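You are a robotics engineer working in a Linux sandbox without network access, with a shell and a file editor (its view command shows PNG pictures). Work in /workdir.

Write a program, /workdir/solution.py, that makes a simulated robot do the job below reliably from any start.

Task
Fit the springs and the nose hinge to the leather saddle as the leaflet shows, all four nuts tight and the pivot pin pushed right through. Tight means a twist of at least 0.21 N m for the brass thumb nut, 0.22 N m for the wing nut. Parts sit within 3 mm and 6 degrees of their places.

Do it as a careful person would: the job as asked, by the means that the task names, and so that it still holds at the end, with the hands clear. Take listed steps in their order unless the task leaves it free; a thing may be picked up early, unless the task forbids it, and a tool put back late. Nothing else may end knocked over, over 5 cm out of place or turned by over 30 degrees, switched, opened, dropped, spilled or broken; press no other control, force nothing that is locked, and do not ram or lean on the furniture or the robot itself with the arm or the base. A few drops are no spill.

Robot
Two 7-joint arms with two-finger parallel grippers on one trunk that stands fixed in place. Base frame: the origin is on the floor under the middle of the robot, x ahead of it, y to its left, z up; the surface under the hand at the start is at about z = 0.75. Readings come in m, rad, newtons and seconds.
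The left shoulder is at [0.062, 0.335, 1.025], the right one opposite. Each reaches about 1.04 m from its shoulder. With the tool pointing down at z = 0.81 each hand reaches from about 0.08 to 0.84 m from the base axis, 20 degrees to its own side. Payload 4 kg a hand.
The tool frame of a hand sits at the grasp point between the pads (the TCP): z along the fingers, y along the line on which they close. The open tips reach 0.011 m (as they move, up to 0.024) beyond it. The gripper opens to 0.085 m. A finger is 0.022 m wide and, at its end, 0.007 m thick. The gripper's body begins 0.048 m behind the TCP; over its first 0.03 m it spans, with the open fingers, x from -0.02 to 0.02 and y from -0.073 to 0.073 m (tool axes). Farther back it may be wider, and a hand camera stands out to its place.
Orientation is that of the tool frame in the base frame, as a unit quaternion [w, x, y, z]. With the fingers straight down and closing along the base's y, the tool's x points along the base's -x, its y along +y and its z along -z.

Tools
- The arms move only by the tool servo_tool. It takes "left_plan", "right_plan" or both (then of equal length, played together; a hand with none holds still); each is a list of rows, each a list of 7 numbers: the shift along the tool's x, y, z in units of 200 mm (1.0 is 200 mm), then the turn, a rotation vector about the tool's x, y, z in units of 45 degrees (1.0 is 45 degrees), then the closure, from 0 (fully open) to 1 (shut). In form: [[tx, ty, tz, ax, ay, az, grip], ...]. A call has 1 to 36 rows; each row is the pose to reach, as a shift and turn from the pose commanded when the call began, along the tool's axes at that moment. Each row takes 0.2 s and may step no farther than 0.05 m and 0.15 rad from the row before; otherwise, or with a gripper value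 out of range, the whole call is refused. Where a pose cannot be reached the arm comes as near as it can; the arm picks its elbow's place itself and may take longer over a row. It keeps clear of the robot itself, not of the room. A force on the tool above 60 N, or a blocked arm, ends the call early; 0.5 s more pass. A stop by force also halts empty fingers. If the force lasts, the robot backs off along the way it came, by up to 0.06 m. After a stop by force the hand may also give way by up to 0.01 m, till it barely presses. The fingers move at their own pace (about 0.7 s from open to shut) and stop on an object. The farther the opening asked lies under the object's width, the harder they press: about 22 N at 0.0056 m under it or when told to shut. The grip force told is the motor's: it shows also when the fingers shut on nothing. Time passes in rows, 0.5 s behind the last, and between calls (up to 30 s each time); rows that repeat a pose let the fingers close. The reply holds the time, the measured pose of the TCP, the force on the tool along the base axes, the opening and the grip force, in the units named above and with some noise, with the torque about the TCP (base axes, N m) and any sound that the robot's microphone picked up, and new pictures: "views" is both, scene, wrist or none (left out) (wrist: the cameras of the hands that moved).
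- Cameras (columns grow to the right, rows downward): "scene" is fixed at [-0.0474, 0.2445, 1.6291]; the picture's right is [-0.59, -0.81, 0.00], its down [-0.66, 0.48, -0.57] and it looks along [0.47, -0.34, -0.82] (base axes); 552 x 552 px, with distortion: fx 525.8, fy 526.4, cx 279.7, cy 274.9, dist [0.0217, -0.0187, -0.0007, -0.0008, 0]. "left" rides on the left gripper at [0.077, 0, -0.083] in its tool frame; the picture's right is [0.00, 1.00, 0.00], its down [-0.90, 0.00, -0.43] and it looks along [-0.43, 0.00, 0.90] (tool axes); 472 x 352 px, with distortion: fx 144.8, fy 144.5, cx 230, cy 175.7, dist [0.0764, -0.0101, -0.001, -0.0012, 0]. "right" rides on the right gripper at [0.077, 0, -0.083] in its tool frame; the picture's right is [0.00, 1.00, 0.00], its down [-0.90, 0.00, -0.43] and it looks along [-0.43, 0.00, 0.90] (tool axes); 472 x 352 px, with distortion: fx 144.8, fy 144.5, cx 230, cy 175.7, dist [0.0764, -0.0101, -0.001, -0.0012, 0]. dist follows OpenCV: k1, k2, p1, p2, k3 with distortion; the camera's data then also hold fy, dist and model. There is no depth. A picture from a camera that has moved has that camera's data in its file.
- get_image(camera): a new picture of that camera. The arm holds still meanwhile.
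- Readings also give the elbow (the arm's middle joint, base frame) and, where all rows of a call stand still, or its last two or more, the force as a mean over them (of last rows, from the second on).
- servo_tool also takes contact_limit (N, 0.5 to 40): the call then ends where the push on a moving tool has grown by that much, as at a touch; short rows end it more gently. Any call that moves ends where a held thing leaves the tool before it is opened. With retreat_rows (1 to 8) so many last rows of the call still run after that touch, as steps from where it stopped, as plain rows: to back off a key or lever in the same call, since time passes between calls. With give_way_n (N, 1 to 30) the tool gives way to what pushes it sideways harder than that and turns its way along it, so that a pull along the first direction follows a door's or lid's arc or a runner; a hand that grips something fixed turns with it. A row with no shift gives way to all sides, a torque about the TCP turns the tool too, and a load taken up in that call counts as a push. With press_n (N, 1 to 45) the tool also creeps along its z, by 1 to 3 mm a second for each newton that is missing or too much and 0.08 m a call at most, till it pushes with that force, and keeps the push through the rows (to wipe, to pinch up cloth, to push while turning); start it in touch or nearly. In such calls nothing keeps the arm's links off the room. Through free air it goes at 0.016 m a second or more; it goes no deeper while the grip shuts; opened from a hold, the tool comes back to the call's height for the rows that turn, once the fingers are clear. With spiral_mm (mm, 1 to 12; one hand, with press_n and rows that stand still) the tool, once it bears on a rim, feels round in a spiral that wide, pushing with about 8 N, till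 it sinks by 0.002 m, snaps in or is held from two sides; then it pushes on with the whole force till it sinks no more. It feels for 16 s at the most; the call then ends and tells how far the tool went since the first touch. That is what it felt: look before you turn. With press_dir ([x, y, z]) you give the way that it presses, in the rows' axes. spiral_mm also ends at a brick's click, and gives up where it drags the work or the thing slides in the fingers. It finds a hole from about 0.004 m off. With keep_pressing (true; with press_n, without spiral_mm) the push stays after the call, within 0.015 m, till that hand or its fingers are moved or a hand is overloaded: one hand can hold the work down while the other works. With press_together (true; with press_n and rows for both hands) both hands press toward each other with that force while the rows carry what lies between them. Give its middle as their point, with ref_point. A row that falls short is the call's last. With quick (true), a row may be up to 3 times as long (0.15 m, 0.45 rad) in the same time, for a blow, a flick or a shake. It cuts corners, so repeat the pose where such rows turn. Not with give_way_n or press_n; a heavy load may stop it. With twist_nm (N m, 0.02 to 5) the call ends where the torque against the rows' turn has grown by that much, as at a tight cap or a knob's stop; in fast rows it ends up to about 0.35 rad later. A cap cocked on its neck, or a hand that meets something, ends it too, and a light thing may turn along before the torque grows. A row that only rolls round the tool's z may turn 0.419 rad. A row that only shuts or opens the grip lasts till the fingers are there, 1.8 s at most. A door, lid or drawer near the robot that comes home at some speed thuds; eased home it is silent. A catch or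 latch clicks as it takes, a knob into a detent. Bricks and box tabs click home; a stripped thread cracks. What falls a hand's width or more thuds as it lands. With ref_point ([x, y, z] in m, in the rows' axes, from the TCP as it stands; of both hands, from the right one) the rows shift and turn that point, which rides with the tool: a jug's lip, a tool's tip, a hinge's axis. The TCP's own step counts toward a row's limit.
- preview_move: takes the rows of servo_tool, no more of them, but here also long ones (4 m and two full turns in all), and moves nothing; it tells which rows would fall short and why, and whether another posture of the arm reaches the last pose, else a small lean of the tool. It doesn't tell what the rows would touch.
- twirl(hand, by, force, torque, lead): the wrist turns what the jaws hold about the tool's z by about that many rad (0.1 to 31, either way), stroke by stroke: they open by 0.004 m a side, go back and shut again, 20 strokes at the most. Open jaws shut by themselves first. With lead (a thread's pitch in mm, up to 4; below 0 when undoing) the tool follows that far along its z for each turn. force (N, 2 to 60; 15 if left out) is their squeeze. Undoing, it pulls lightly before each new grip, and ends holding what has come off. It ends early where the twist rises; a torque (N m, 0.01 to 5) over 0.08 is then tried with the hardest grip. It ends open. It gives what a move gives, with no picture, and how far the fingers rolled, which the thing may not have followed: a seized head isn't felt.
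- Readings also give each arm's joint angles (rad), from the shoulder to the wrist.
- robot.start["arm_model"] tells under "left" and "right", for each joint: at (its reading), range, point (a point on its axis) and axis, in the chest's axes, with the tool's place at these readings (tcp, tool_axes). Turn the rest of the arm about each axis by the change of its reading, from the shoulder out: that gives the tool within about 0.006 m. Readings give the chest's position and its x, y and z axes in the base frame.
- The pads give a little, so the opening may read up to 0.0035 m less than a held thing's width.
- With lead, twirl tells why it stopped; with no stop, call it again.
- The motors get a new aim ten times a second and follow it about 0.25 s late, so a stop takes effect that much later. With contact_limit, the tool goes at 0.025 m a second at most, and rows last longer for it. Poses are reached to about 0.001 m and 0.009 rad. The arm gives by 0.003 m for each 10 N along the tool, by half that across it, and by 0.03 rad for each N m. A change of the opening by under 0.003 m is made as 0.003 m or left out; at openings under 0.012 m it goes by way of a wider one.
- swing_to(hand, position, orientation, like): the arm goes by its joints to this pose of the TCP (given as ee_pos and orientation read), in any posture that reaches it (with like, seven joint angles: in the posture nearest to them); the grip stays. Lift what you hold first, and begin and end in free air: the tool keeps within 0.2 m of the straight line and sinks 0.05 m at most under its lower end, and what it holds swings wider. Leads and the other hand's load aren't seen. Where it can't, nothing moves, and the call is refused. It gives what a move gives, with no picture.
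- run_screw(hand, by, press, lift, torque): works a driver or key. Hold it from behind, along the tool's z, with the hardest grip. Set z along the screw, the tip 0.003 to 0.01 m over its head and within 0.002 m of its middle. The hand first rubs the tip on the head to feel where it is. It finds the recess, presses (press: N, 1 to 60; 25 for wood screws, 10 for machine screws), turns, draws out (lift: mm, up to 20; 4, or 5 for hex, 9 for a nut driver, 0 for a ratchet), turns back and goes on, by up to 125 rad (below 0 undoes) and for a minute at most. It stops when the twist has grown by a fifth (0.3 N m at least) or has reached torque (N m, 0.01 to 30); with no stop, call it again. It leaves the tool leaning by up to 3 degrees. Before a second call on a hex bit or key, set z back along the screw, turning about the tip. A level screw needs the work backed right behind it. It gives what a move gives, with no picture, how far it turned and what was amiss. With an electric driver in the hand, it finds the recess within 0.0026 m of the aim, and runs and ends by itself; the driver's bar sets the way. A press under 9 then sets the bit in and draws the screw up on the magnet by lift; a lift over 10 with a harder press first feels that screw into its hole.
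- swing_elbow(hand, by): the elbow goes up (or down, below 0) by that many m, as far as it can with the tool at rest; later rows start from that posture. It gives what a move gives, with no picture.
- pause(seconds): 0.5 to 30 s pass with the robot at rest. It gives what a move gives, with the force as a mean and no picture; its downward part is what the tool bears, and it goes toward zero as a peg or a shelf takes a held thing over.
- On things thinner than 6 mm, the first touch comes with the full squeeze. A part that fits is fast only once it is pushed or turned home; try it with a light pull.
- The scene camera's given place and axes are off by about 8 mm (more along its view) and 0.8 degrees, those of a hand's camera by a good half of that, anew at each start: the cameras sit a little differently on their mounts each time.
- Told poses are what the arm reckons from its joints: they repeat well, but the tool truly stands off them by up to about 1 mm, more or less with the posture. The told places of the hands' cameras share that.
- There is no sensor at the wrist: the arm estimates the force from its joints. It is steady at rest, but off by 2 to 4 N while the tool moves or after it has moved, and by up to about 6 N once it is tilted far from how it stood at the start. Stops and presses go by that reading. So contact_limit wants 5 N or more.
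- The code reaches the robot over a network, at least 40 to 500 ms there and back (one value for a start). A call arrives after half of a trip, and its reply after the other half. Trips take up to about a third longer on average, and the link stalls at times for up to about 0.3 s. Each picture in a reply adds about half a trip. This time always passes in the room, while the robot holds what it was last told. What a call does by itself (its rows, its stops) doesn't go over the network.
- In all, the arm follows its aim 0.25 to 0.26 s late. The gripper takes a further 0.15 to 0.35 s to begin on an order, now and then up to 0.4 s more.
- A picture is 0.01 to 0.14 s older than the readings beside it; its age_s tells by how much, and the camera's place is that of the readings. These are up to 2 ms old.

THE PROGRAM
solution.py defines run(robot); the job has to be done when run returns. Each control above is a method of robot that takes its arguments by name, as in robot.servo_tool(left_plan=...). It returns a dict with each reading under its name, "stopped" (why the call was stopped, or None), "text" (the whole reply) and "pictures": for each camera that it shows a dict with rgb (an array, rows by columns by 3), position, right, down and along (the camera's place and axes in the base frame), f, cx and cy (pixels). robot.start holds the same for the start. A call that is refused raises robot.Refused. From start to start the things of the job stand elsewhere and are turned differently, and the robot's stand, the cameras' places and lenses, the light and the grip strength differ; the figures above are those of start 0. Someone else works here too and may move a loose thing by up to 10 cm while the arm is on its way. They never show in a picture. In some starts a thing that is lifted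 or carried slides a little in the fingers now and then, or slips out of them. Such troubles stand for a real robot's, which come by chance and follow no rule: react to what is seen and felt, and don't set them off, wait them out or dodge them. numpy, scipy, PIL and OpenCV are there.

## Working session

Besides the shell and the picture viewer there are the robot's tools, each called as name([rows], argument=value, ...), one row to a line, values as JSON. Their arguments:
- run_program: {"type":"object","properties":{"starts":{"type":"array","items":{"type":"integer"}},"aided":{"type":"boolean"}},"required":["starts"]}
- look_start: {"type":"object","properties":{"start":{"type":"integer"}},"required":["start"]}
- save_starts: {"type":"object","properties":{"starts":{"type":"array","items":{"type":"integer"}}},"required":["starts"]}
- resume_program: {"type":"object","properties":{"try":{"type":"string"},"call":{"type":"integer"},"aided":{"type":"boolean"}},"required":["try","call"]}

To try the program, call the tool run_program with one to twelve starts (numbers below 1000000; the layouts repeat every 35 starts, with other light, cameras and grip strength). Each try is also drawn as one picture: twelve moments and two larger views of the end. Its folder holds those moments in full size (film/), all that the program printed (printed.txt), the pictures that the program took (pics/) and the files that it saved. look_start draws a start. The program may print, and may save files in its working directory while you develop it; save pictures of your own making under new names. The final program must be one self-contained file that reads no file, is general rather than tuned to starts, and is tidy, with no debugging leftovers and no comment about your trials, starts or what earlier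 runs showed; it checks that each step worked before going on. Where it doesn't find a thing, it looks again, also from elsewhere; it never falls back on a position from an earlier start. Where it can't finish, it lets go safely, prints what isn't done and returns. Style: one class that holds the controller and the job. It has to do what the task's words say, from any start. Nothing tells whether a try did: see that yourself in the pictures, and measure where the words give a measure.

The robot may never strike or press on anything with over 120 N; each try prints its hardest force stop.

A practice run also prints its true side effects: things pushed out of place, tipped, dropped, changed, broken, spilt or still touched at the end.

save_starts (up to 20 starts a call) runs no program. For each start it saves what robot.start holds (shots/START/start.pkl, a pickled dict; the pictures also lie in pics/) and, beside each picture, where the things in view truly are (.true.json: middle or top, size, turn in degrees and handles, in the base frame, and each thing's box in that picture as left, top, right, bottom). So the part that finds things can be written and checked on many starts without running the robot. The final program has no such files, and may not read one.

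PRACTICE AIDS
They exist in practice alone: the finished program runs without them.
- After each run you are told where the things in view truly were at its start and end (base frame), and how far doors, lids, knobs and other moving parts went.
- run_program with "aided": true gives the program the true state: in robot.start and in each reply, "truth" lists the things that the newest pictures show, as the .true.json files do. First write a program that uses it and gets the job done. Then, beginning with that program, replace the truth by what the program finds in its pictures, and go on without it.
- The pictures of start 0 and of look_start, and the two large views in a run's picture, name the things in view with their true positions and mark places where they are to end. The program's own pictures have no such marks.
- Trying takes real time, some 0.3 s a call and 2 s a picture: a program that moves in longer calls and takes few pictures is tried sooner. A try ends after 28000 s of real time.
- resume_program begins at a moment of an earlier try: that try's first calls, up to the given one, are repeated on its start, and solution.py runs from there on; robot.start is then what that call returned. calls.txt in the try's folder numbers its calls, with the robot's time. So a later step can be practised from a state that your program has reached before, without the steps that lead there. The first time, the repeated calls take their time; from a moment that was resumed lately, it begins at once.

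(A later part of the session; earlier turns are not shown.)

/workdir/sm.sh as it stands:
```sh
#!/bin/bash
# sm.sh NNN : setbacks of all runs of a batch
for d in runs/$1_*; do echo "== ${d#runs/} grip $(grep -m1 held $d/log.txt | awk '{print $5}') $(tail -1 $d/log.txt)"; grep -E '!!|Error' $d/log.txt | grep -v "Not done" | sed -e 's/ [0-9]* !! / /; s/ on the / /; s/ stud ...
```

run_program(starts=[177,178,179,181,182,184,186,187,188,190,193,196], aided=true)

```text
start 177: the program ran to its end; ended at 2091 s after 956 calls; force stops 0; side effects: none; picture: runs/055_start177/film.png
truly, at the start (base frame, m): coil spring middle [0.57, 0.229, 0.794], turned 14.0 degrees; spring cup middle [0.322, 0.376, 0.757], turned -40.0 degrees; thick leather washer middle [0.438, 0.205, 0.77], turned -89.0 degrees; coil spring middle [0.67, 0.25, 0.784], turned 25.0 degrees; spring cup middle [0.563, 0.12, 0.767], turned -53.0 degrees; thick leather washer middle [0.439, 0.14, 0.77], turned -89.0 degrees; spring cross bar middle [0.572, -0.505, 0.77], turned 5.0 degrees; thick leather washer middle [0.373, 0.204, 0.77], turned -89.0 degrees; hinge spacer middle [0.499, 0.376, 0.755], turned -139.0 degrees; thick leather washer middle [0.374, 0.139, 0.77], turned -89.0 degrees; hinge spacer middle [0.659, 0.137, 0.755], turned -172.0 degrees; nose hinge middle [0.509, -0.394, 0.782], turned -85.0 degrees; pivot block middle [0.694, -0.2, 0.777], turned -103.0 degrees; pivot pin middle [0.638, -0.329, 0.78], turned -85.0 degrees; brass thumb nut middle [0.571, 0.284, 0.767], turned -89.0 degrees; brass thumb nut middle [0.503, 0.283, 0.767], turned -89.0 degrees
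truly, at the end (base frame, m): spring cup middle [0.555, 0.004, 0.868], turned -36.0 degrees; coil spring middle [0.555, 0.004, 0.833], turned 26.0 degrees; spring cup middle [0.554, -0.145, 0.868], turned -27.0 degrees; thick leather washer middle [0.476, -0.069, 0.799], turned -82.0 degrees; spring cross bar middle [0.555, -0.07, 0.897], turned 90.0 degrees; thick leather washer middle [0.421, -0.069, 0.799], turned -37.0 degrees; nose hinge middle [0.422, -0.07, 0.827], turned -91.0 degrees; pivot block middle [0.367, -0.068, 0.844], turned -91.0 degrees; pivot pin middle [0.366, -0.074, 0.828], turned -91.0 degrees; brass thumb nut middle [0.554, -0.145, 0.894], turned -22.0 degrees; brass thumb nut middle [0.556, 0.005, 0.894], turned -114.0 degrees; wing nut middle [0.421, -0.069, 0.828], turned -6.0 degrees; wing nut middle [0.477, -0.07, 0.828], turned -73.0 degrees; rib board middle [0.544, -0.381, 0.765], turned -85.0 degrees

start 178: the program ran to its end; ended at 2129 s after 915 calls; force stops 0; side effects: none; picture: runs/055_start178/film.png
truly, at the start (base frame, m): coil spring middle [0.744, 0.091, 0.784], turned -28.0 degrees; spring cup middle [0.562, 0.317, 0.757], turned -1.0 degrees; thick leather washer middle [0.468, 0.151, 0.77], turned -86.0 degrees; coil spring middle [0.712, 0.212, 0.784], turned 52.0 degrees; spring cup middle [0.366, 0.149, 0.767], turned 56.0 degrees; thick leather washer middle [0.473, 0.086, 0.77], turned -86.0 degrees; spring cross bar middle [0.72, -0.465, 0.774], turned 7.0 degrees; thick leather washer middle [0.403, 0.146, 0.77], turned -86.0 degrees; hinge spacer middle [0.375, 0.375, 0.755], turned -37.0 degrees; thick leather washer middle [0.408, 0.081, 0.77], turned -86.0 degrees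; hinge spacer middle [0.589, 0.153, 0.765], turned -167.0 degrees; nose hinge middle [0.521, -0.537, 0.782], turned 135.0 degrees; pivot block middle [0.347, -0.202, 0.777], turned -128.0 degrees; pivot pin middle [0.646, -0.404, 0.78], turned -80.0 degrees; brass thumb nut middle [0.597, 0.238, 0.767], turned -86.0 degrees; brass thumb nut middle [0.543, 0.231, 0.767], turned -176.0 degrees
truly, at the end (base frame, m): spring cup middle [0.607, -0.045, 0.868], turned -9.0 degrees; coil spring middle [0.608, -0.045, 0.833], turned 60.0 degrees; spring cup middle [0.604, -0.195, 0.868], turned 134.0 degrees; thick leather washer middle [0.527, -0.118, 0.799], turned -45.0 degrees; spring cross bar middle [0.606, -0.12, 0.897], turned 90.0 degrees; thick leather washer middle [0.471, -0.118, 0.799], turned -134.0 degrees; nose hinge middle [0.473, -0.118, 0.827], turned -92.0 degrees; pivot block middle [0.418, -0.116, 0.844], turned 89.0 degrees; pivot pin middle [0.418, -0.121, 0.828], turned -92.0 degrees; brass thumb nut middle [0.607, -0.045, 0.894], turned -109.0 degrees; brass thumb nut middle [0.604, -0.195, 0.894], turned -138.0 degrees; wing nut middle [0.528, -0.119, 0.828], turned -19.0 degrees; wing nut middle [0.472, -0.118, 0.828], turned 100.0 degrees; rib board middle [0.567, -0.464, 0.765], turned -81.0 degrees

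start 179: the program ran to its end; ended at 2017 s after 888 calls; force stops 0; side effects: none; picture: runs/055_start179/film.png
truly, at the start (base frame, m): coil spring middle [0.74, 0.218, 0.769], turned 22.0 degrees; spring cup middle [0.408, 0.43, 0.767], turned 155.0 degrees; thick leather washer middle [0.511, 0.331, 0.77], turned -88.0 degrees; coil spring middle [0.795, 0.304, 0.784], turned 108.0 degrees; spring cup middle [0.568, 0.535, 0.757], turned -144.0 degrees; thick leather washer middle [0.513, 0.266, 0.77], turned -88.0 degrees; spring cross bar middle [0.634, -0.448, 0.771], turned -144.0 degrees; thick leather washer middle [0.446, 0.329, 0.77], turned -88.0 degrees; hinge spacer middle [0.592, 0.343, 0.765], turned 164.0 degrees; thick leather washer middle [0.448, 0.264, 0.77], turned -88.0 degrees; hinge spacer middle [0.543, 0.187, 0.755], turned -88.0 degrees; nose hinge middle [0.531, -0.314, 0.782], turned -79.0 degrees; pivot block middle [0.56, -0.192, 0.787], turned 42.0 degrees; pivot pin middle [0.653, -0.235, 0.78], turned -79.0 degrees; brass thumb nut middle [0.663, 0.423, 0.767], turned -38.0 degrees; brass thumb nut middle [0.575, 0.41, 0.767], turned -88.0 degrees
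truly, at the end (base frame, m): coil spring middle [0.655, -0.045, 0.833], turned -31.0 degrees; coil spring middle [0.654, 0.104, 0.833], turned 104.0 degrees; spring cup middle [0.654, 0.105, 0.868], turned -151.0 degrees; thick leather washer middle [0.576, 0.03, 0.799], turned -98.0 degrees; spring cross bar middle [0.655, 0.03, 0.897], turned -90.0 degrees; hinge spacer middle [0.521, 0.03, 0.807], turned -126.0 degrees; thick leather washer middle [0.521, 0.031, 0.799], turned -128.0 degrees; hinge spacer middle [0.576, 0.03, 0.807], turned -82.0 degrees; nose hinge middle [0.522, 0.03, 0.827], turned -91.0 degrees; pivot block middle [0.466, 0.031, 0.844], turned 87.0 degrees; pivot pin middle [0.466, 0.024, 0.829], turned -91.0 degrees; brass thumb nut middle [0.655, 0.105, 0.894], turned 145.0 degrees; wing nut middle [0.576, 0.03, 0.828], turned -20.0 degrees; wing nut middle [0.52, 0.03, 0.828], turned -166.0 degrees; peg board middle [0.545, 0.337, 0.76], turned -88.0 degrees

start 181: the program ran to its end; ended at 2553 s after 1072 calls; force stops 0; side effects: none; picture: runs/055_start181/film.png
truly, at the start (base frame, m): coil spring middle [0.813, 0.065, 0.784], turned -52.0 degrees; spring cup middle [0.553, 0.355, 0.757], turned -27.0 degrees; thick leather washer middle [0.59, 0.17, 0.77], turned -90.0 degrees; coil spring middle [0.819, 0.139, 0.784], turned -96.0 degrees; spring cup middle [0.647, 0.109, 0.767], turned -48.0 degrees; thick leather washer middle [0.59, 0.105, 0.77], turned -90.0 degrees; spring cross bar middle [0.759, -0.528, 0.77], turned -179.0 degrees; thick leather washer middle [0.525, 0.17, 0.77], turned -90.0 degrees; hinge spacer middle [0.757, 0.17, 0.765], turned -125.0 degrees; thick leather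 washer middle [0.525, 0.105, 0.77], turned -90.0 degrees; hinge spacer middle [0.441, -0.002, 0.755], turned -6.0 degrees; nose hinge middle [0.612, -0.409, 0.782], turned -91.0 degrees; pivot block middle [0.595, -0.566, 0.762], turned 7.0 degrees; pivot pin middle [0.747, -0.357, 0.78], turned -91.0 degrees; brass thumb nut middle [0.836, 0.267, 0.757], turned -23.0 degrees; brass thumb nut middle [0.657, 0.247, 0.767], turned -90.0 degrees
truly, at the end (base frame, m): coil spring middle [0.705, -0.195, 0.833], turned -11.0 degrees; spring cup middle [0.705, -0.045, 0.868], turned -135.0 degrees; coil spring middle [0.704, -0.044, 0.833], turned -104.0 degrees; spring cup middle [0.704, -0.195, 0.868], turned -2.0 degrees; thick leather washer middle [0.627, -0.119, 0.799], turned -81.0 degrees; spring cross bar middle [0.705, -0.12, 0.897], turned -90.0 degrees; hinge spacer middle [0.571, -0.119, 0.807], turned 170.0 degrees; thick leather washer middle [0.571, -0.119, 0.799], turned -18.0 degrees; hinge spacer middle [0.627, -0.119, 0.807], turned -42.0 degrees; nose hinge middle [0.572, -0.12, 0.827], turned -91.0 degrees; pivot block middle [0.517, -0.118, 0.844], turned 91.0 degrees; pivot pin middle [0.517, -0.124, 0.829], turned -92.0 degrees; brass thumb nut middle [0.705, -0.045, 0.894], turned -24.0 degrees; brass thumb nut middle [0.704, -0.195, 0.894], turned -40.0 degrees; wing nut middle [0.627, -0.12, 0.828], turned 109.0 degrees; wing nut middle [0.571, -0.119, 0.828], turned 167.0 degrees

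start 182: the program ran to its end; ended at 2405 s after 1012 calls; force stops 0; side effects: none; picture: runs/055_start182/film.png
truly, at the start (base frame, m): coil spring middle [0.693, 0.142, 0.794], turned -88.0 degrees; spring cup middle [0.683, 0.407, 0.757], turned -22.0 degrees; thick leather washer middle [0.556, 0.203, 0.77], turned -88.0 degrees; coil spring middle [0.851, 0.169, 0.784], turned -160.0 degrees; spring cup middle [0.594, 0.424, 0.757], turned 67.0 degrees; thick leather washer middle [0.558, 0.138, 0.77], turned -88.0 degrees; spring cross bar middle [0.584, -0.536, 0.766], turned -1.0 degrees; thick leather washer middle [0.491, 0.201, 0.77], turned -88.0 degrees; hinge spacer middle [0.677, 0.24, 0.765], turned 2.0 degrees; thick leather washer middle [0.493, 0.136, 0.77], turned -88.0 degrees; hinge spacer middle [0.762, 0.202, 0.755], turned 94.0 degrees; nose hinge middle [0.62, -0.42, 0.782], turned -91.0 degrees; pivot block middle [0.533, -0.254, 0.777], turned 90.0 degrees; pivot pin middle [0.755, -0.367, 0.78], turned -91.0 degrees; brass thumb nut middle [0.689, 0.284, 0.767], turned -88.0 degrees; brass thumb nut middle [0.621, 0.282, 0.767], turned -88.0 degrees
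truly, at the end (base frame, m): coil spring middle [0.704, -0.144, 0.833], turned -58.0 degrees; spring cup middle [0.704, -0.145, 0.868], turned -79.0 degrees; coil spring middle [0.703, 0.006, 0.833], turned -124.0 degrees; spring cup middle [0.703, 0.005, 0.868], turned -15.0 degrees; thick leather washer middle [0.627, -0.07, 0.799], turned -142.0 degrees; spring cross bar middle [0.704, -0.07, 0.897], turned -90.0 degrees; thick leather washer middle [0.57, -0.07, 0.799], turned -41.0 degrees; nose hinge middle [0.571, -0.071, 0.827], turned -91.0 degrees; pivot block middle [0.515, -0.069, 0.844], turned 89.0 degrees; pivot pin middle [0.515, -0.075, 0.828], turned -90.0 degrees; brass thumb nut middle [0.704, -0.145, 0.894], turned 90.0 degrees; brass thumb nut middle [0.704, 0.005, 0.894], turned -153.0 degrees; wing nut middle [0.626, -0.07, 0.828], turned -7.0 degrees; wing nut middle [0.57, -0.07, 0.828], turned -150.0 degrees

start 184: the program ran to its end; ended at 2438 s after 998 calls; force stops 0; side effects: none; picture: runs/055_start184/film.png
truly, at the start (base frame, m): coil spring middle [0.726, 0.181, 0.784], turned -135.0 degrees; spring cup middle [0.473, 0.452, 0.757], turned -107.0 degrees; thick leather washer middle [0.49, 0.27, 0.77], turned -90.0 degrees; coil spring middle [0.703, 0.309, 0.769], turned 91.0 degrees; spring cup middle [0.35, 0.304, 0.757], turned 53.0 degrees; thick leather washer middle [0.49, 0.205, 0.77], turned -90.0 degrees; spring cross bar middle [0.536, -0.477, 0.773], turned 133.0 degrees; thick leather washer middle [0.425, 0.27, 0.77], turned -90.0 degrees; hinge spacer middle [0.593, 0.186, 0.765], turned 58.0 degrees; thick leather washer middle [0.425, 0.205, 0.77], turned -90.0 degrees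; hinge spacer middle [0.717, 0.121, 0.755], turned -179.0 degrees; nose hinge middle [0.539, -0.34, 0.782], turned -100.0 degrees; pivot block middle [0.354, -0.125, 0.777], turned 151.0 degrees; pivot pin middle [0.681, -0.311, 0.78], turned -100.0 degrees; brass thumb nut middle [0.751, 0.376, 0.757], turned 171.0 degrees; brass thumb nut middle [0.535, 0.346, 0.767], turned -108.0 degrees
truly, at the end (base frame, m): coil spring middle [0.605, -0.096, 0.833], turned -136.0 degrees; spring cup middle [0.605, 0.054, 0.868], turned -103.0 degrees; coil spring middle [0.604, 0.054, 0.833], turned 164.0 degrees; spring cup middle [0.604, -0.096, 0.868], turned 53.0 degrees; spring cross bar middle [0.605, -0.021, 0.897], turned 90.0 degrees; thick leather washer middle [0.604, 0.054, 0.878], turned -94.0 degrees; nose hinge middle [0.472, -0.02, 0.827], turned -91.0 degrees; pivot block middle [0.416, -0.018, 0.844], turned 89.0 degrees; pivot pin middle [0.416, -0.024, 0.828], turned -92.0 degrees; brass thumb nut middle [0.605, 0.054, 0.894], turned -118.0 degrees; brass thumb nut middle [0.604, -0.096, 0.894], turned 90.0 degrees; wing nut middle [0.527, -0.02, 0.828], turned -38.0 degrees; wing nut middle [0.471, -0.02, 0.828], turned -164.0 degrees; rib board middle [0.574, -0.336, 0.765], turned -100.0 degrees; peg board middle [0.525, 0.275, 0.76], turned -90.0 degrees

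start 186: the program ran to its end; ended at 2202 s after 937 calls; force stops 0; side effects: none; picture: runs/055_start186/film.png
truly, at the start (base frame, m): coil spring middle [0.646, 0.17, 0.784], turned -15.0 degrees; spring cup middle [0.514, 0.214, 0.767], turned 60.0 degrees; thick leather washer middle [0.4, 0.187, 0.77], turned -86.0 degrees; coil spring middle [0.725, 0.275, 0.784], turned -75.0 degrees; spring cup middle [0.517, 0.412, 0.757], turned 89.0 degrees; thick leather washer middle [0.404, 0.122, 0.77], turned -86.0 degrees; spring cross bar middle [0.372, -0.418, 0.779], turned -7.0 degrees; thick leather washer middle [0.335, 0.183, 0.77], turned -86.0 degrees; hinge spacer middle [0.519, 0.366, 0.755], turned 94.0 degrees; thick leather washer middle [0.339, 0.118, 0.77], turned -86.0 degrees; hinge spacer middle [0.418, 0.403, 0.755], turned 6.0 degrees; nose hinge middle [0.459, -0.369, 0.782], turned -101.0 degrees; pivot block middle [0.67, -0.35, 0.774], turned 171.0 degrees; pivot pin middle [0.601, -0.341, 0.78], turned -101.0 degrees; brass thumb nut middle [0.53, 0.272, 0.767], turned -86.0 degrees; brass thumb nut middle [0.462, 0.268, 0.767], turned -86.0 degrees
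truly, at the end (base frame, m): coil spring middle [0.556, -0.145, 0.833], turned 89.0 degrees; spring cup middle [0.555, -0.145, 0.868], turned 60.0 degrees; thick leather washer middle [0.555, -0.146, 0.878], turned -81.0 degrees; coil spring middle [0.557, 0.004, 0.833], turned -84.0 degrees; spring cup middle [0.556, 0.004, 0.868], turned 122.0 degrees; thick leather washer middle [0.477, -0.069, 0.799], turned -96.0 degrees; spring cross bar middle [0.556, -0.069, 0.897], turned -90.0 degrees; thick leather washer middle [0.557, 0.005, 0.878], turned -125.0 degrees; thick leather washer middle [0.421, -0.069, 0.799], turned -129.0 degrees; nose hinge middle [0.423, -0.07, 0.827], turned -91.0 degrees; pivot block middle [0.367, -0.069, 0.844], turned 89.0 degrees; pivot pin middle [0.367, -0.074, 0.828], turned -91.0 degrees; brass thumb nut middle [0.555, -0.145, 0.894], turned -109.0 degrees; brass thumb nut middle [0.556, 0.005, 0.894], turned -133.0 degrees; wing nut middle [0.421, -0.069, 0.828], turned -167.0 degrees; wing nut middle [0.477, -0.069, 0.828], turned -59.0 degrees

start 187: the program ran to its end; ended at 2140 s after 928 calls; force stops 0; side effects: none; picture: runs/055_start187/film.png
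truly, at the start (base frame, m): coil spring middle [0.629, 0.083, 0.768], turned 27.0 degrees; spring cup middle [0.527, 0.422, 0.757], turned 63.0 degrees; thick leather washer middle [0.44, 0.22, 0.77], turned -90.0 degrees; coil spring middle [0.716, 0.163, 0.784], turned 17.0 degrees; spring cup middle [0.719, 0.259, 0.757], turned 8.0 degrees; thick leather washer middle [0.44, 0.155, 0.77], turned -90.0 degrees; spring cross bar middle [0.493, -0.521, 0.775], turned -141.0 degrees; thick leather washer middle [0.375, 0.22, 0.77], turned -90.0 degrees; hinge spacer middle [0.664, 0.418, 0.755], turned -169.0 degrees; thick leather washer middle [0.375, 0.155, 0.77], turned -90.0 degrees; hinge spacer middle [0.308, 0.158, 0.755], turned -25.0 degrees; nose hinge middle [0.481, -0.41, 0.782], turned -93.0 degrees; pivot block middle [0.605, -0.25, 0.777], turned 34.0 degrees; pivot pin middle [0.619, -0.364, 0.78], turned -93.0 degrees; brass thumb nut middle [0.575, 0.297, 0.767], turned -90.0 degrees; brass thumb nut middle [0.507, 0.297, 0.767], turned -90.0 degrees
truly, at the end (base frame, m): coil spring middle [0.554, -0.144, 0.833], turned -46.0 degrees; spring cup middle [0.555, 0.004, 0.868], turned 65.0 degrees; thick leather washer middle [0.553, -0.145, 0.878], turned -82.0 degrees; coil spring middle [0.555, 0.004, 0.833], turned 10.0 degrees; spring cup middle [0.553, -0.145, 0.868], turned 8.0 degrees; thick leather washer middle [0.497, -0.096, 0.799], turned -168.0 degrees; spring cross bar middle [0.555, -0.07, 0.897], turned -91.0 degrees; thick leather washer middle [0.42, -0.068, 0.799], turned -99.0 degrees; hinge spacer middle [0.476, -0.069, 0.801], turned -10.0 degrees; nose hinge middle [0.421, -0.069, 0.827], turned -90.0 degrees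; pivot block middle [0.365, -0.069, 0.845], turned -89.0 degrees; pivot pin middle [0.365, -0.074, 0.829], turned -90.0 degrees; brass thumb nut middle [0.553, -0.145, 0.894], turned -27.0 degrees; brass thumb nut middle [0.555, 0.005, 0.894], turned -105.0 degrees; wing nut middle [0.476, -0.069, 0.828], turned -160.0 degrees; wing nut middle [0.42, -0.069, 0.828], turned -159.0 degrees

start 188: the program ran to its end; ended at 2224 s after 1030 calls; force stops 0; side effects: none; picture: runs/055_start188/film.png
truly, at the start (base frame, m): coil spring middle [0.847, 0.183, 0.784], turned 5.0 degrees; spring cup middle [0.624, 0.463, 0.757], turned 81.0 degrees; thick leather washer middle [0.59, 0.27, 0.77], turned -90.0 degrees; coil spring middle [0.758, 0.285, 0.794], turned 58.0 degrees; spring cup middle [0.664, 0.209, 0.767], turned -4.0 degrees; thick leather washer middle [0.59, 0.205, 0.77], turned -90.0 degrees; spring cross bar middle [0.747, -0.465, 0.781], turned 160.0 degrees; thick leather washer middle [0.525, 0.27, 0.77], turned -90.0 degrees; hinge spacer middle [0.664, 0.263, 0.765], turned -91.0 degrees; thick leather washer middle [0.525, 0.205, 0.77], turned -90.0 degrees; hinge spacer middle [0.795, 0.398, 0.755], turned 154.0 degrees; nose hinge middle [0.616, -0.376, 0.782], turned -87.0 degrees; pivot block middle [0.679, -0.189, 0.777], turned -80.0 degrees; pivot pin middle [0.747, -0.314, 0.78], turned -87.0 degrees; brass thumb nut middle [0.715, 0.355, 0.767], turned 142.0 degrees; brass thumb nut middle [0.657, 0.347, 0.767], turned -90.0 degrees
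truly, at the end (base frame, m): coil spring middle [0.704, -0.096, 0.833], turned 0.0 degrees; spring cup middle [0.704, 0.055, 0.868], turned 106.0 degrees; coil spring middle [0.705, 0.055, 0.833], turned 37.0 degrees; spring cup middle [0.705, -0.095, 0.868], turned -21.0 degrees; thick leather washer middle [0.627, -0.021, 0.799], turned -100.0 degrees; spring cross bar middle [0.705, -0.021, 0.897], turned 91.0 degrees; thick leather washer middle [0.57, -0.021, 0.799], turned 159.0 degrees; nose hinge middle [0.572, -0.021, 0.827], turned -90.0 degrees; pivot block middle [0.516, -0.021, 0.844], turned -90.0 degrees; pivot pin middle [0.516, -0.026, 0.828], turned -89.0 degrees; brass thumb nut middle [0.704, 0.055, 0.894], turned 152.0 degrees; brass thumb nut middle [0.705, -0.095, 0.894], turned -36.0 degrees; wing nut middle [0.626, -0.02, 0.828], turned -28.0 degrees; wing nut middle [0.57, -0.021, 0.828], turned -2.0 degrees

start 190: the program ran to its end; ended at 2358 s after 991 calls; force stops 0; side effects: none; picture: runs/055_start190/film.png
truly, at the start (base frame, m): coil spring middle [0.64, 0.126, 0.794], turned 30.0 degrees; spring cup middle [0.495, 0.277, 0.767], turned -15.0 degrees; thick leather washer middle [0.49, 0.22, 0.77], turned -90.0 degrees; coil spring middle [0.731, 0.213, 0.784], turned -19.0 degrees; spring cup middle [0.34, 0.039, 0.757], turned 144.0 degrees; thick leather washer middle [0.49, 0.155, 0.77], turned -90.0 degrees; spring cross bar middle [0.57, -0.535, 0.772], turned -156.0 degrees; thick leather washer middle [0.425, 0.22, 0.77], turned -90.0 degrees; hinge spacer middle [0.611, 0.384, 0.755], turned 157.0 degrees; thick leather washer middle [0.425, 0.155, 0.77], turned -90.0 degrees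; hinge spacer middle [0.651, 0.407, 0.755], turned -83.0 degrees; nose hinge middle [0.497, -0.402, 0.782], turned -92.0 degrees; pivot block middle [0.714, -0.384, 0.762], turned -76.0 degrees; pivot pin middle [0.634, -0.353, 0.78], turned -92.0 degrees; brass thumb nut middle [0.651, 0.296, 0.767], turned 45.0 degrees; brass thumb nut middle [0.557, 0.297, 0.767], turned -90.0 degrees
truly, at the end (base frame, m): coil spring middle [0.603, -0.144, 0.833], turned 173.0 degrees; spring cup middle [0.604, 0.006, 0.868], turned -20.0 degrees; coil spring middle [0.603, 0.006, 0.833], turned -15.0 degrees; spring cup middle [0.603, -0.144, 0.868], turned 58.0 degrees; thick leather washer middle [0.525, -0.069, 0.799], turned -82.0 degrees; spring cross bar middle [0.604, -0.07, 0.897], turned -90.0 degrees; nose hinge middle [0.471, -0.069, 0.827], turned -91.0 degrees; pivot block middle [0.415, -0.067, 0.844], turned 89.0 degrees; pivot pin middle [0.415, -0.073, 0.828], turned -91.0 degrees; brass thumb nut middle [0.603, -0.145, 0.894], turned 119.0 degrees; brass thumb nut middle [0.604, 0.005, 0.894], turned -140.0 degrees; wing nut middle [0.526, -0.069, 0.828], turned 161.0 degrees; wing nut middle [0.47, -0.069, 0.828], turned -164.0 degrees; rib board middle [0.531, -0.394, 0.765], turned -92.0 degrees

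start 193: the program ran to its end; ended at 2232 s after 949 calls; force stops 0; side effects: none; picture: runs/055_start193/film.png
truly, at the start (base frame, m): coil spring middle [0.646, 0.027, 0.794], turned -44.0 degrees; spring cup middle [0.468, 0.204, 0.767], turned 35.0 degrees; thick leather washer middle [0.49, 0.12, 0.77], turned -90.0 degrees; coil spring middle [0.745, 0.171, 0.784], turned -9.0 degrees; spring cup middle [0.687, 0.269, 0.757], turned -138.0 degrees; thick leather washer middle [0.49, 0.055, 0.77], turned -90.0 degrees; spring cross bar middle [0.707, -0.424, 0.766], turned -100.0 degrees; thick leather washer middle [0.425, 0.12, 0.77], turned -90.0 degrees; hinge spacer middle [0.47, -0.007, 0.755], turned 166.0 degrees; thick leather washer middle [0.425, 0.055, 0.77], turned -90.0 degrees; hinge spacer middle [0.688, 0.095, 0.755], turned 113.0 degrees; nose hinge middle [0.47, -0.513, 0.782], turned -85.0 degrees; pivot block middle [0.394, -0.344, 0.762], turned 169.0 degrees; pivot pin middle [0.599, -0.447, 0.78], turned -85.0 degrees; brass thumb nut middle [0.625, 0.197, 0.767], turned -90.0 degrees; brass thumb nut middle [0.557, 0.197, 0.767], turned -90.0 degrees
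truly, at the end (base frame, m): spring cup middle [0.602, -0.244, 0.868], turned -13.0 degrees; coil spring middle [0.605, -0.094, 0.833], turned -9.0 degrees; spring cup middle [0.605, -0.094, 0.868], turned -137.0 degrees; thick leather washer middle [0.525, -0.168, 0.799], turned -65.0 degrees; spring cross bar middle [0.604, -0.169, 0.897], turned -91.0 degrees; thick leather washer middle [0.47, -0.167, 0.799], turned -137.0 degrees; nose hinge middle [0.471, -0.166, 0.827], turned -92.0 degrees; pivot block middle [0.415, -0.164, 0.844], turned 88.0 degrees; pivot pin middle [0.415, -0.17, 0.828], turned -93.0 degrees; brass thumb nut middle [0.602, -0.244, 0.894], turned -128.0 degrees; brass thumb nut middle [0.605, -0.094, 0.894], turned -57.0 degrees; wing nut middle [0.526, -0.167, 0.828], turned 163.0 degrees; wing nut middle [0.47, -0.166, 0.828], turned -66.0 degrees; rib board middle [0.503, -0.5, 0.765], turned -85.0 degrees

start 196: the program ran to its end; ended at 2080 s after 916 calls; force stops 0; side effects: none; picture: runs/055_start196/film.png
truly, at the start (base frame, m): coil spring middle [0.651, 0.183, 0.769], turned 90.0 degrees; spring cup middle [0.34, 0.429, 0.757], turned 148.0 degrees; thick leather washer middle [0.44, 0.27, 0.77], turned -90.0 degrees; coil spring middle [0.61, 0.282, 0.794], turned 169.0 degrees; spring cup middle [0.452, 0.446, 0.757], turned 173.0 degrees; thick leather washer middle [0.44, 0.205, 0.77], turned -90.0 degrees; spring cross bar middle [0.478, -0.444, 0.783], turned -155.0 degrees; thick leather washer middle [0.375, 0.27, 0.77], turned -90.0 degrees; hinge spacer middle [0.485, 0.287, 0.765], turned -117.0 degrees; thick leather washer middle [0.375, 0.205, 0.77], turned -90.0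 degrees; hinge spacer middle [0.532, 0.264, 0.765], turned -14.0 degrees; nose hinge middle [0.49, -0.376, 0.782], turned -73.0 degrees; pivot block middle [0.692, -0.108, 0.777], turned -47.0 degrees; pivot pin middle [0.602, -0.284, 0.78], turned -73.0 degrees; brass thumb nut middle [0.575, 0.347, 0.767], turned -90.0 degrees; brass thumb nut middle [0.507, 0.347, 0.767], turned -90.0 degrees
truly, at the end (base frame, m): coil spring middle [0.554, -0.095, 0.833], turned -169.0 degrees; spring cup middle [0.554, 0.055, 0.868], turned 151.0 degrees; coil spring middle [0.554, 0.056, 0.833], turned 169.0 degrees; spring cup middle [0.553, -0.095, 0.868], turned 145.0 degrees; thick leather washer middle [0.475, -0.02, 0.799], turned -113.0 degrees; spring cross bar middle [0.554, -0.02, 0.897], turned -90.0 degrees; thick leather washer middle [0.554, 0.055, 0.878], turned -95.0 degrees; hinge spacer middle [0.42, -0.02, 0.807], turned -10.0 degrees; thick leather washer middle [0.419, -0.02, 0.799], turned -104.0 degrees; hinge spacer middle [0.475, -0.019, 0.807], turned -24.0 degrees; nose hinge middle [0.421, -0.02, 0.827], turned -91.0 degrees; pivot block middle [0.365, -0.019, 0.844], turned 90.0 degrees; pivot pin middle [0.365, -0.027, 0.829], turned -91.0 degrees; brass thumb nut middle [0.553, -0.095, 0.894], turned -148.0 degrees; brass thumb nut middle [0.553, 0.055, 0.894], turned 27.0 degrees; wing nut middle [0.475, -0.02, 0.828], turned -176.0 degrees
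```

```bash
cd /workdir && ./sm.sh 055 120 | uniq | head -90
```

```text
== 055_start177 grip 43.9 956 2091 END real 3162
232 wing nut front nose: wing nut is no longer where it was.
255 wing nut front nose: wing nut seems to have moved.
265 wing nut front nose: wing nut is no longer where it was.
781 thumb nut right long: thumb nut slipped out of the fingers.
956 All parts are fitted and all four nuts are tight.
== 055_start178 grip 34.0 915 2128 END real 3085
915 All parts are fitted and all four nuts are tight.
== 055_start179 grip 33.4 888 2017 END real 2898
527 spring left long: spring seems to have moved.
539 spring left long: spring is no longer where it was.
888 All parts are fitted and all four nuts are tight.
== 055_start181 grip 26.7 1072 2552 END real 3393
759 cross bar longs: cross bar is no longer where it was.
770 cross bar longs: cross bar is nowhere near its last place.
1072 All parts are fitted and all four nuts are tight.
== 055_start182 grip 35.6 1012 2405 END real 3513
116 spacer rear nose: spacer seems to have moved.
128 spacer rear nose: spacer is no longer where it was.
371 wing nut rear nose: wing nut slipped out of the fingers.
519 pivot pin through the clevis: pivot pin slipped out of the fingers.
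619 spring left long: spring slipped out of the fingers.
1012 All parts are fitted and all four nuts are tight.
== 055_start184 grip 35.0 998 2437 END real 3334
814 thumb nut right long: thumb nut seems to have moved.
824 thumb nut right long: thumb nut is no longer where it was.
998 All parts are fitted and all four nuts are tight.
== 055_start186 grip 29.4 937 2202 END real 3213
421 pivot block in the clevis: pivot block slipped out of the fingers.
440 977  SHOVE pivot block
937 All parts are fitted and all four nuts are tight.
== 055_start187 grip 42.4 928 2140 END real 3036
928 All parts are fitted and all four nuts are tight.
== 055_start188 grip 36.0 1030 2224 END real 3170
116 spacer rear nose: spacer seems to have moved.
126 spacer rear nose: spacer is no longer where it was.
249 wing nut front nose: fingers did not close properly on the wing nut.
260 wing nut front nose: wing nut is no longer where it was.
755 1586  SHOVE cross bar
770 1622  SHOVE cross bar
785 cross bar longs: cross bar is no longer where it was.
1030 All parts are fitted and all four nuts are tight.
== 055_start190 grip 40.5 991 2358 END real 3535
204 472  SHOVE wing nut
272 wing nut front nose: wing nut slipped out of the fingers.
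991 All parts are fitted and all four nuts are tight.
== 055_start193 grip 43.3 949 2232 END real 3150
214 wing nut front nose: wing nut seems to have moved.
224 wing nut front nose: wing nut is no longer where it was.
949 All parts are fitted and all four nuts are tight.
== 055_start196 grip 27.0 916 2080 END real 3148
308 wing nut rear nose: wing nut slipped out of the fingers.
916 All parts are fitted and all four nuts are tight.
```

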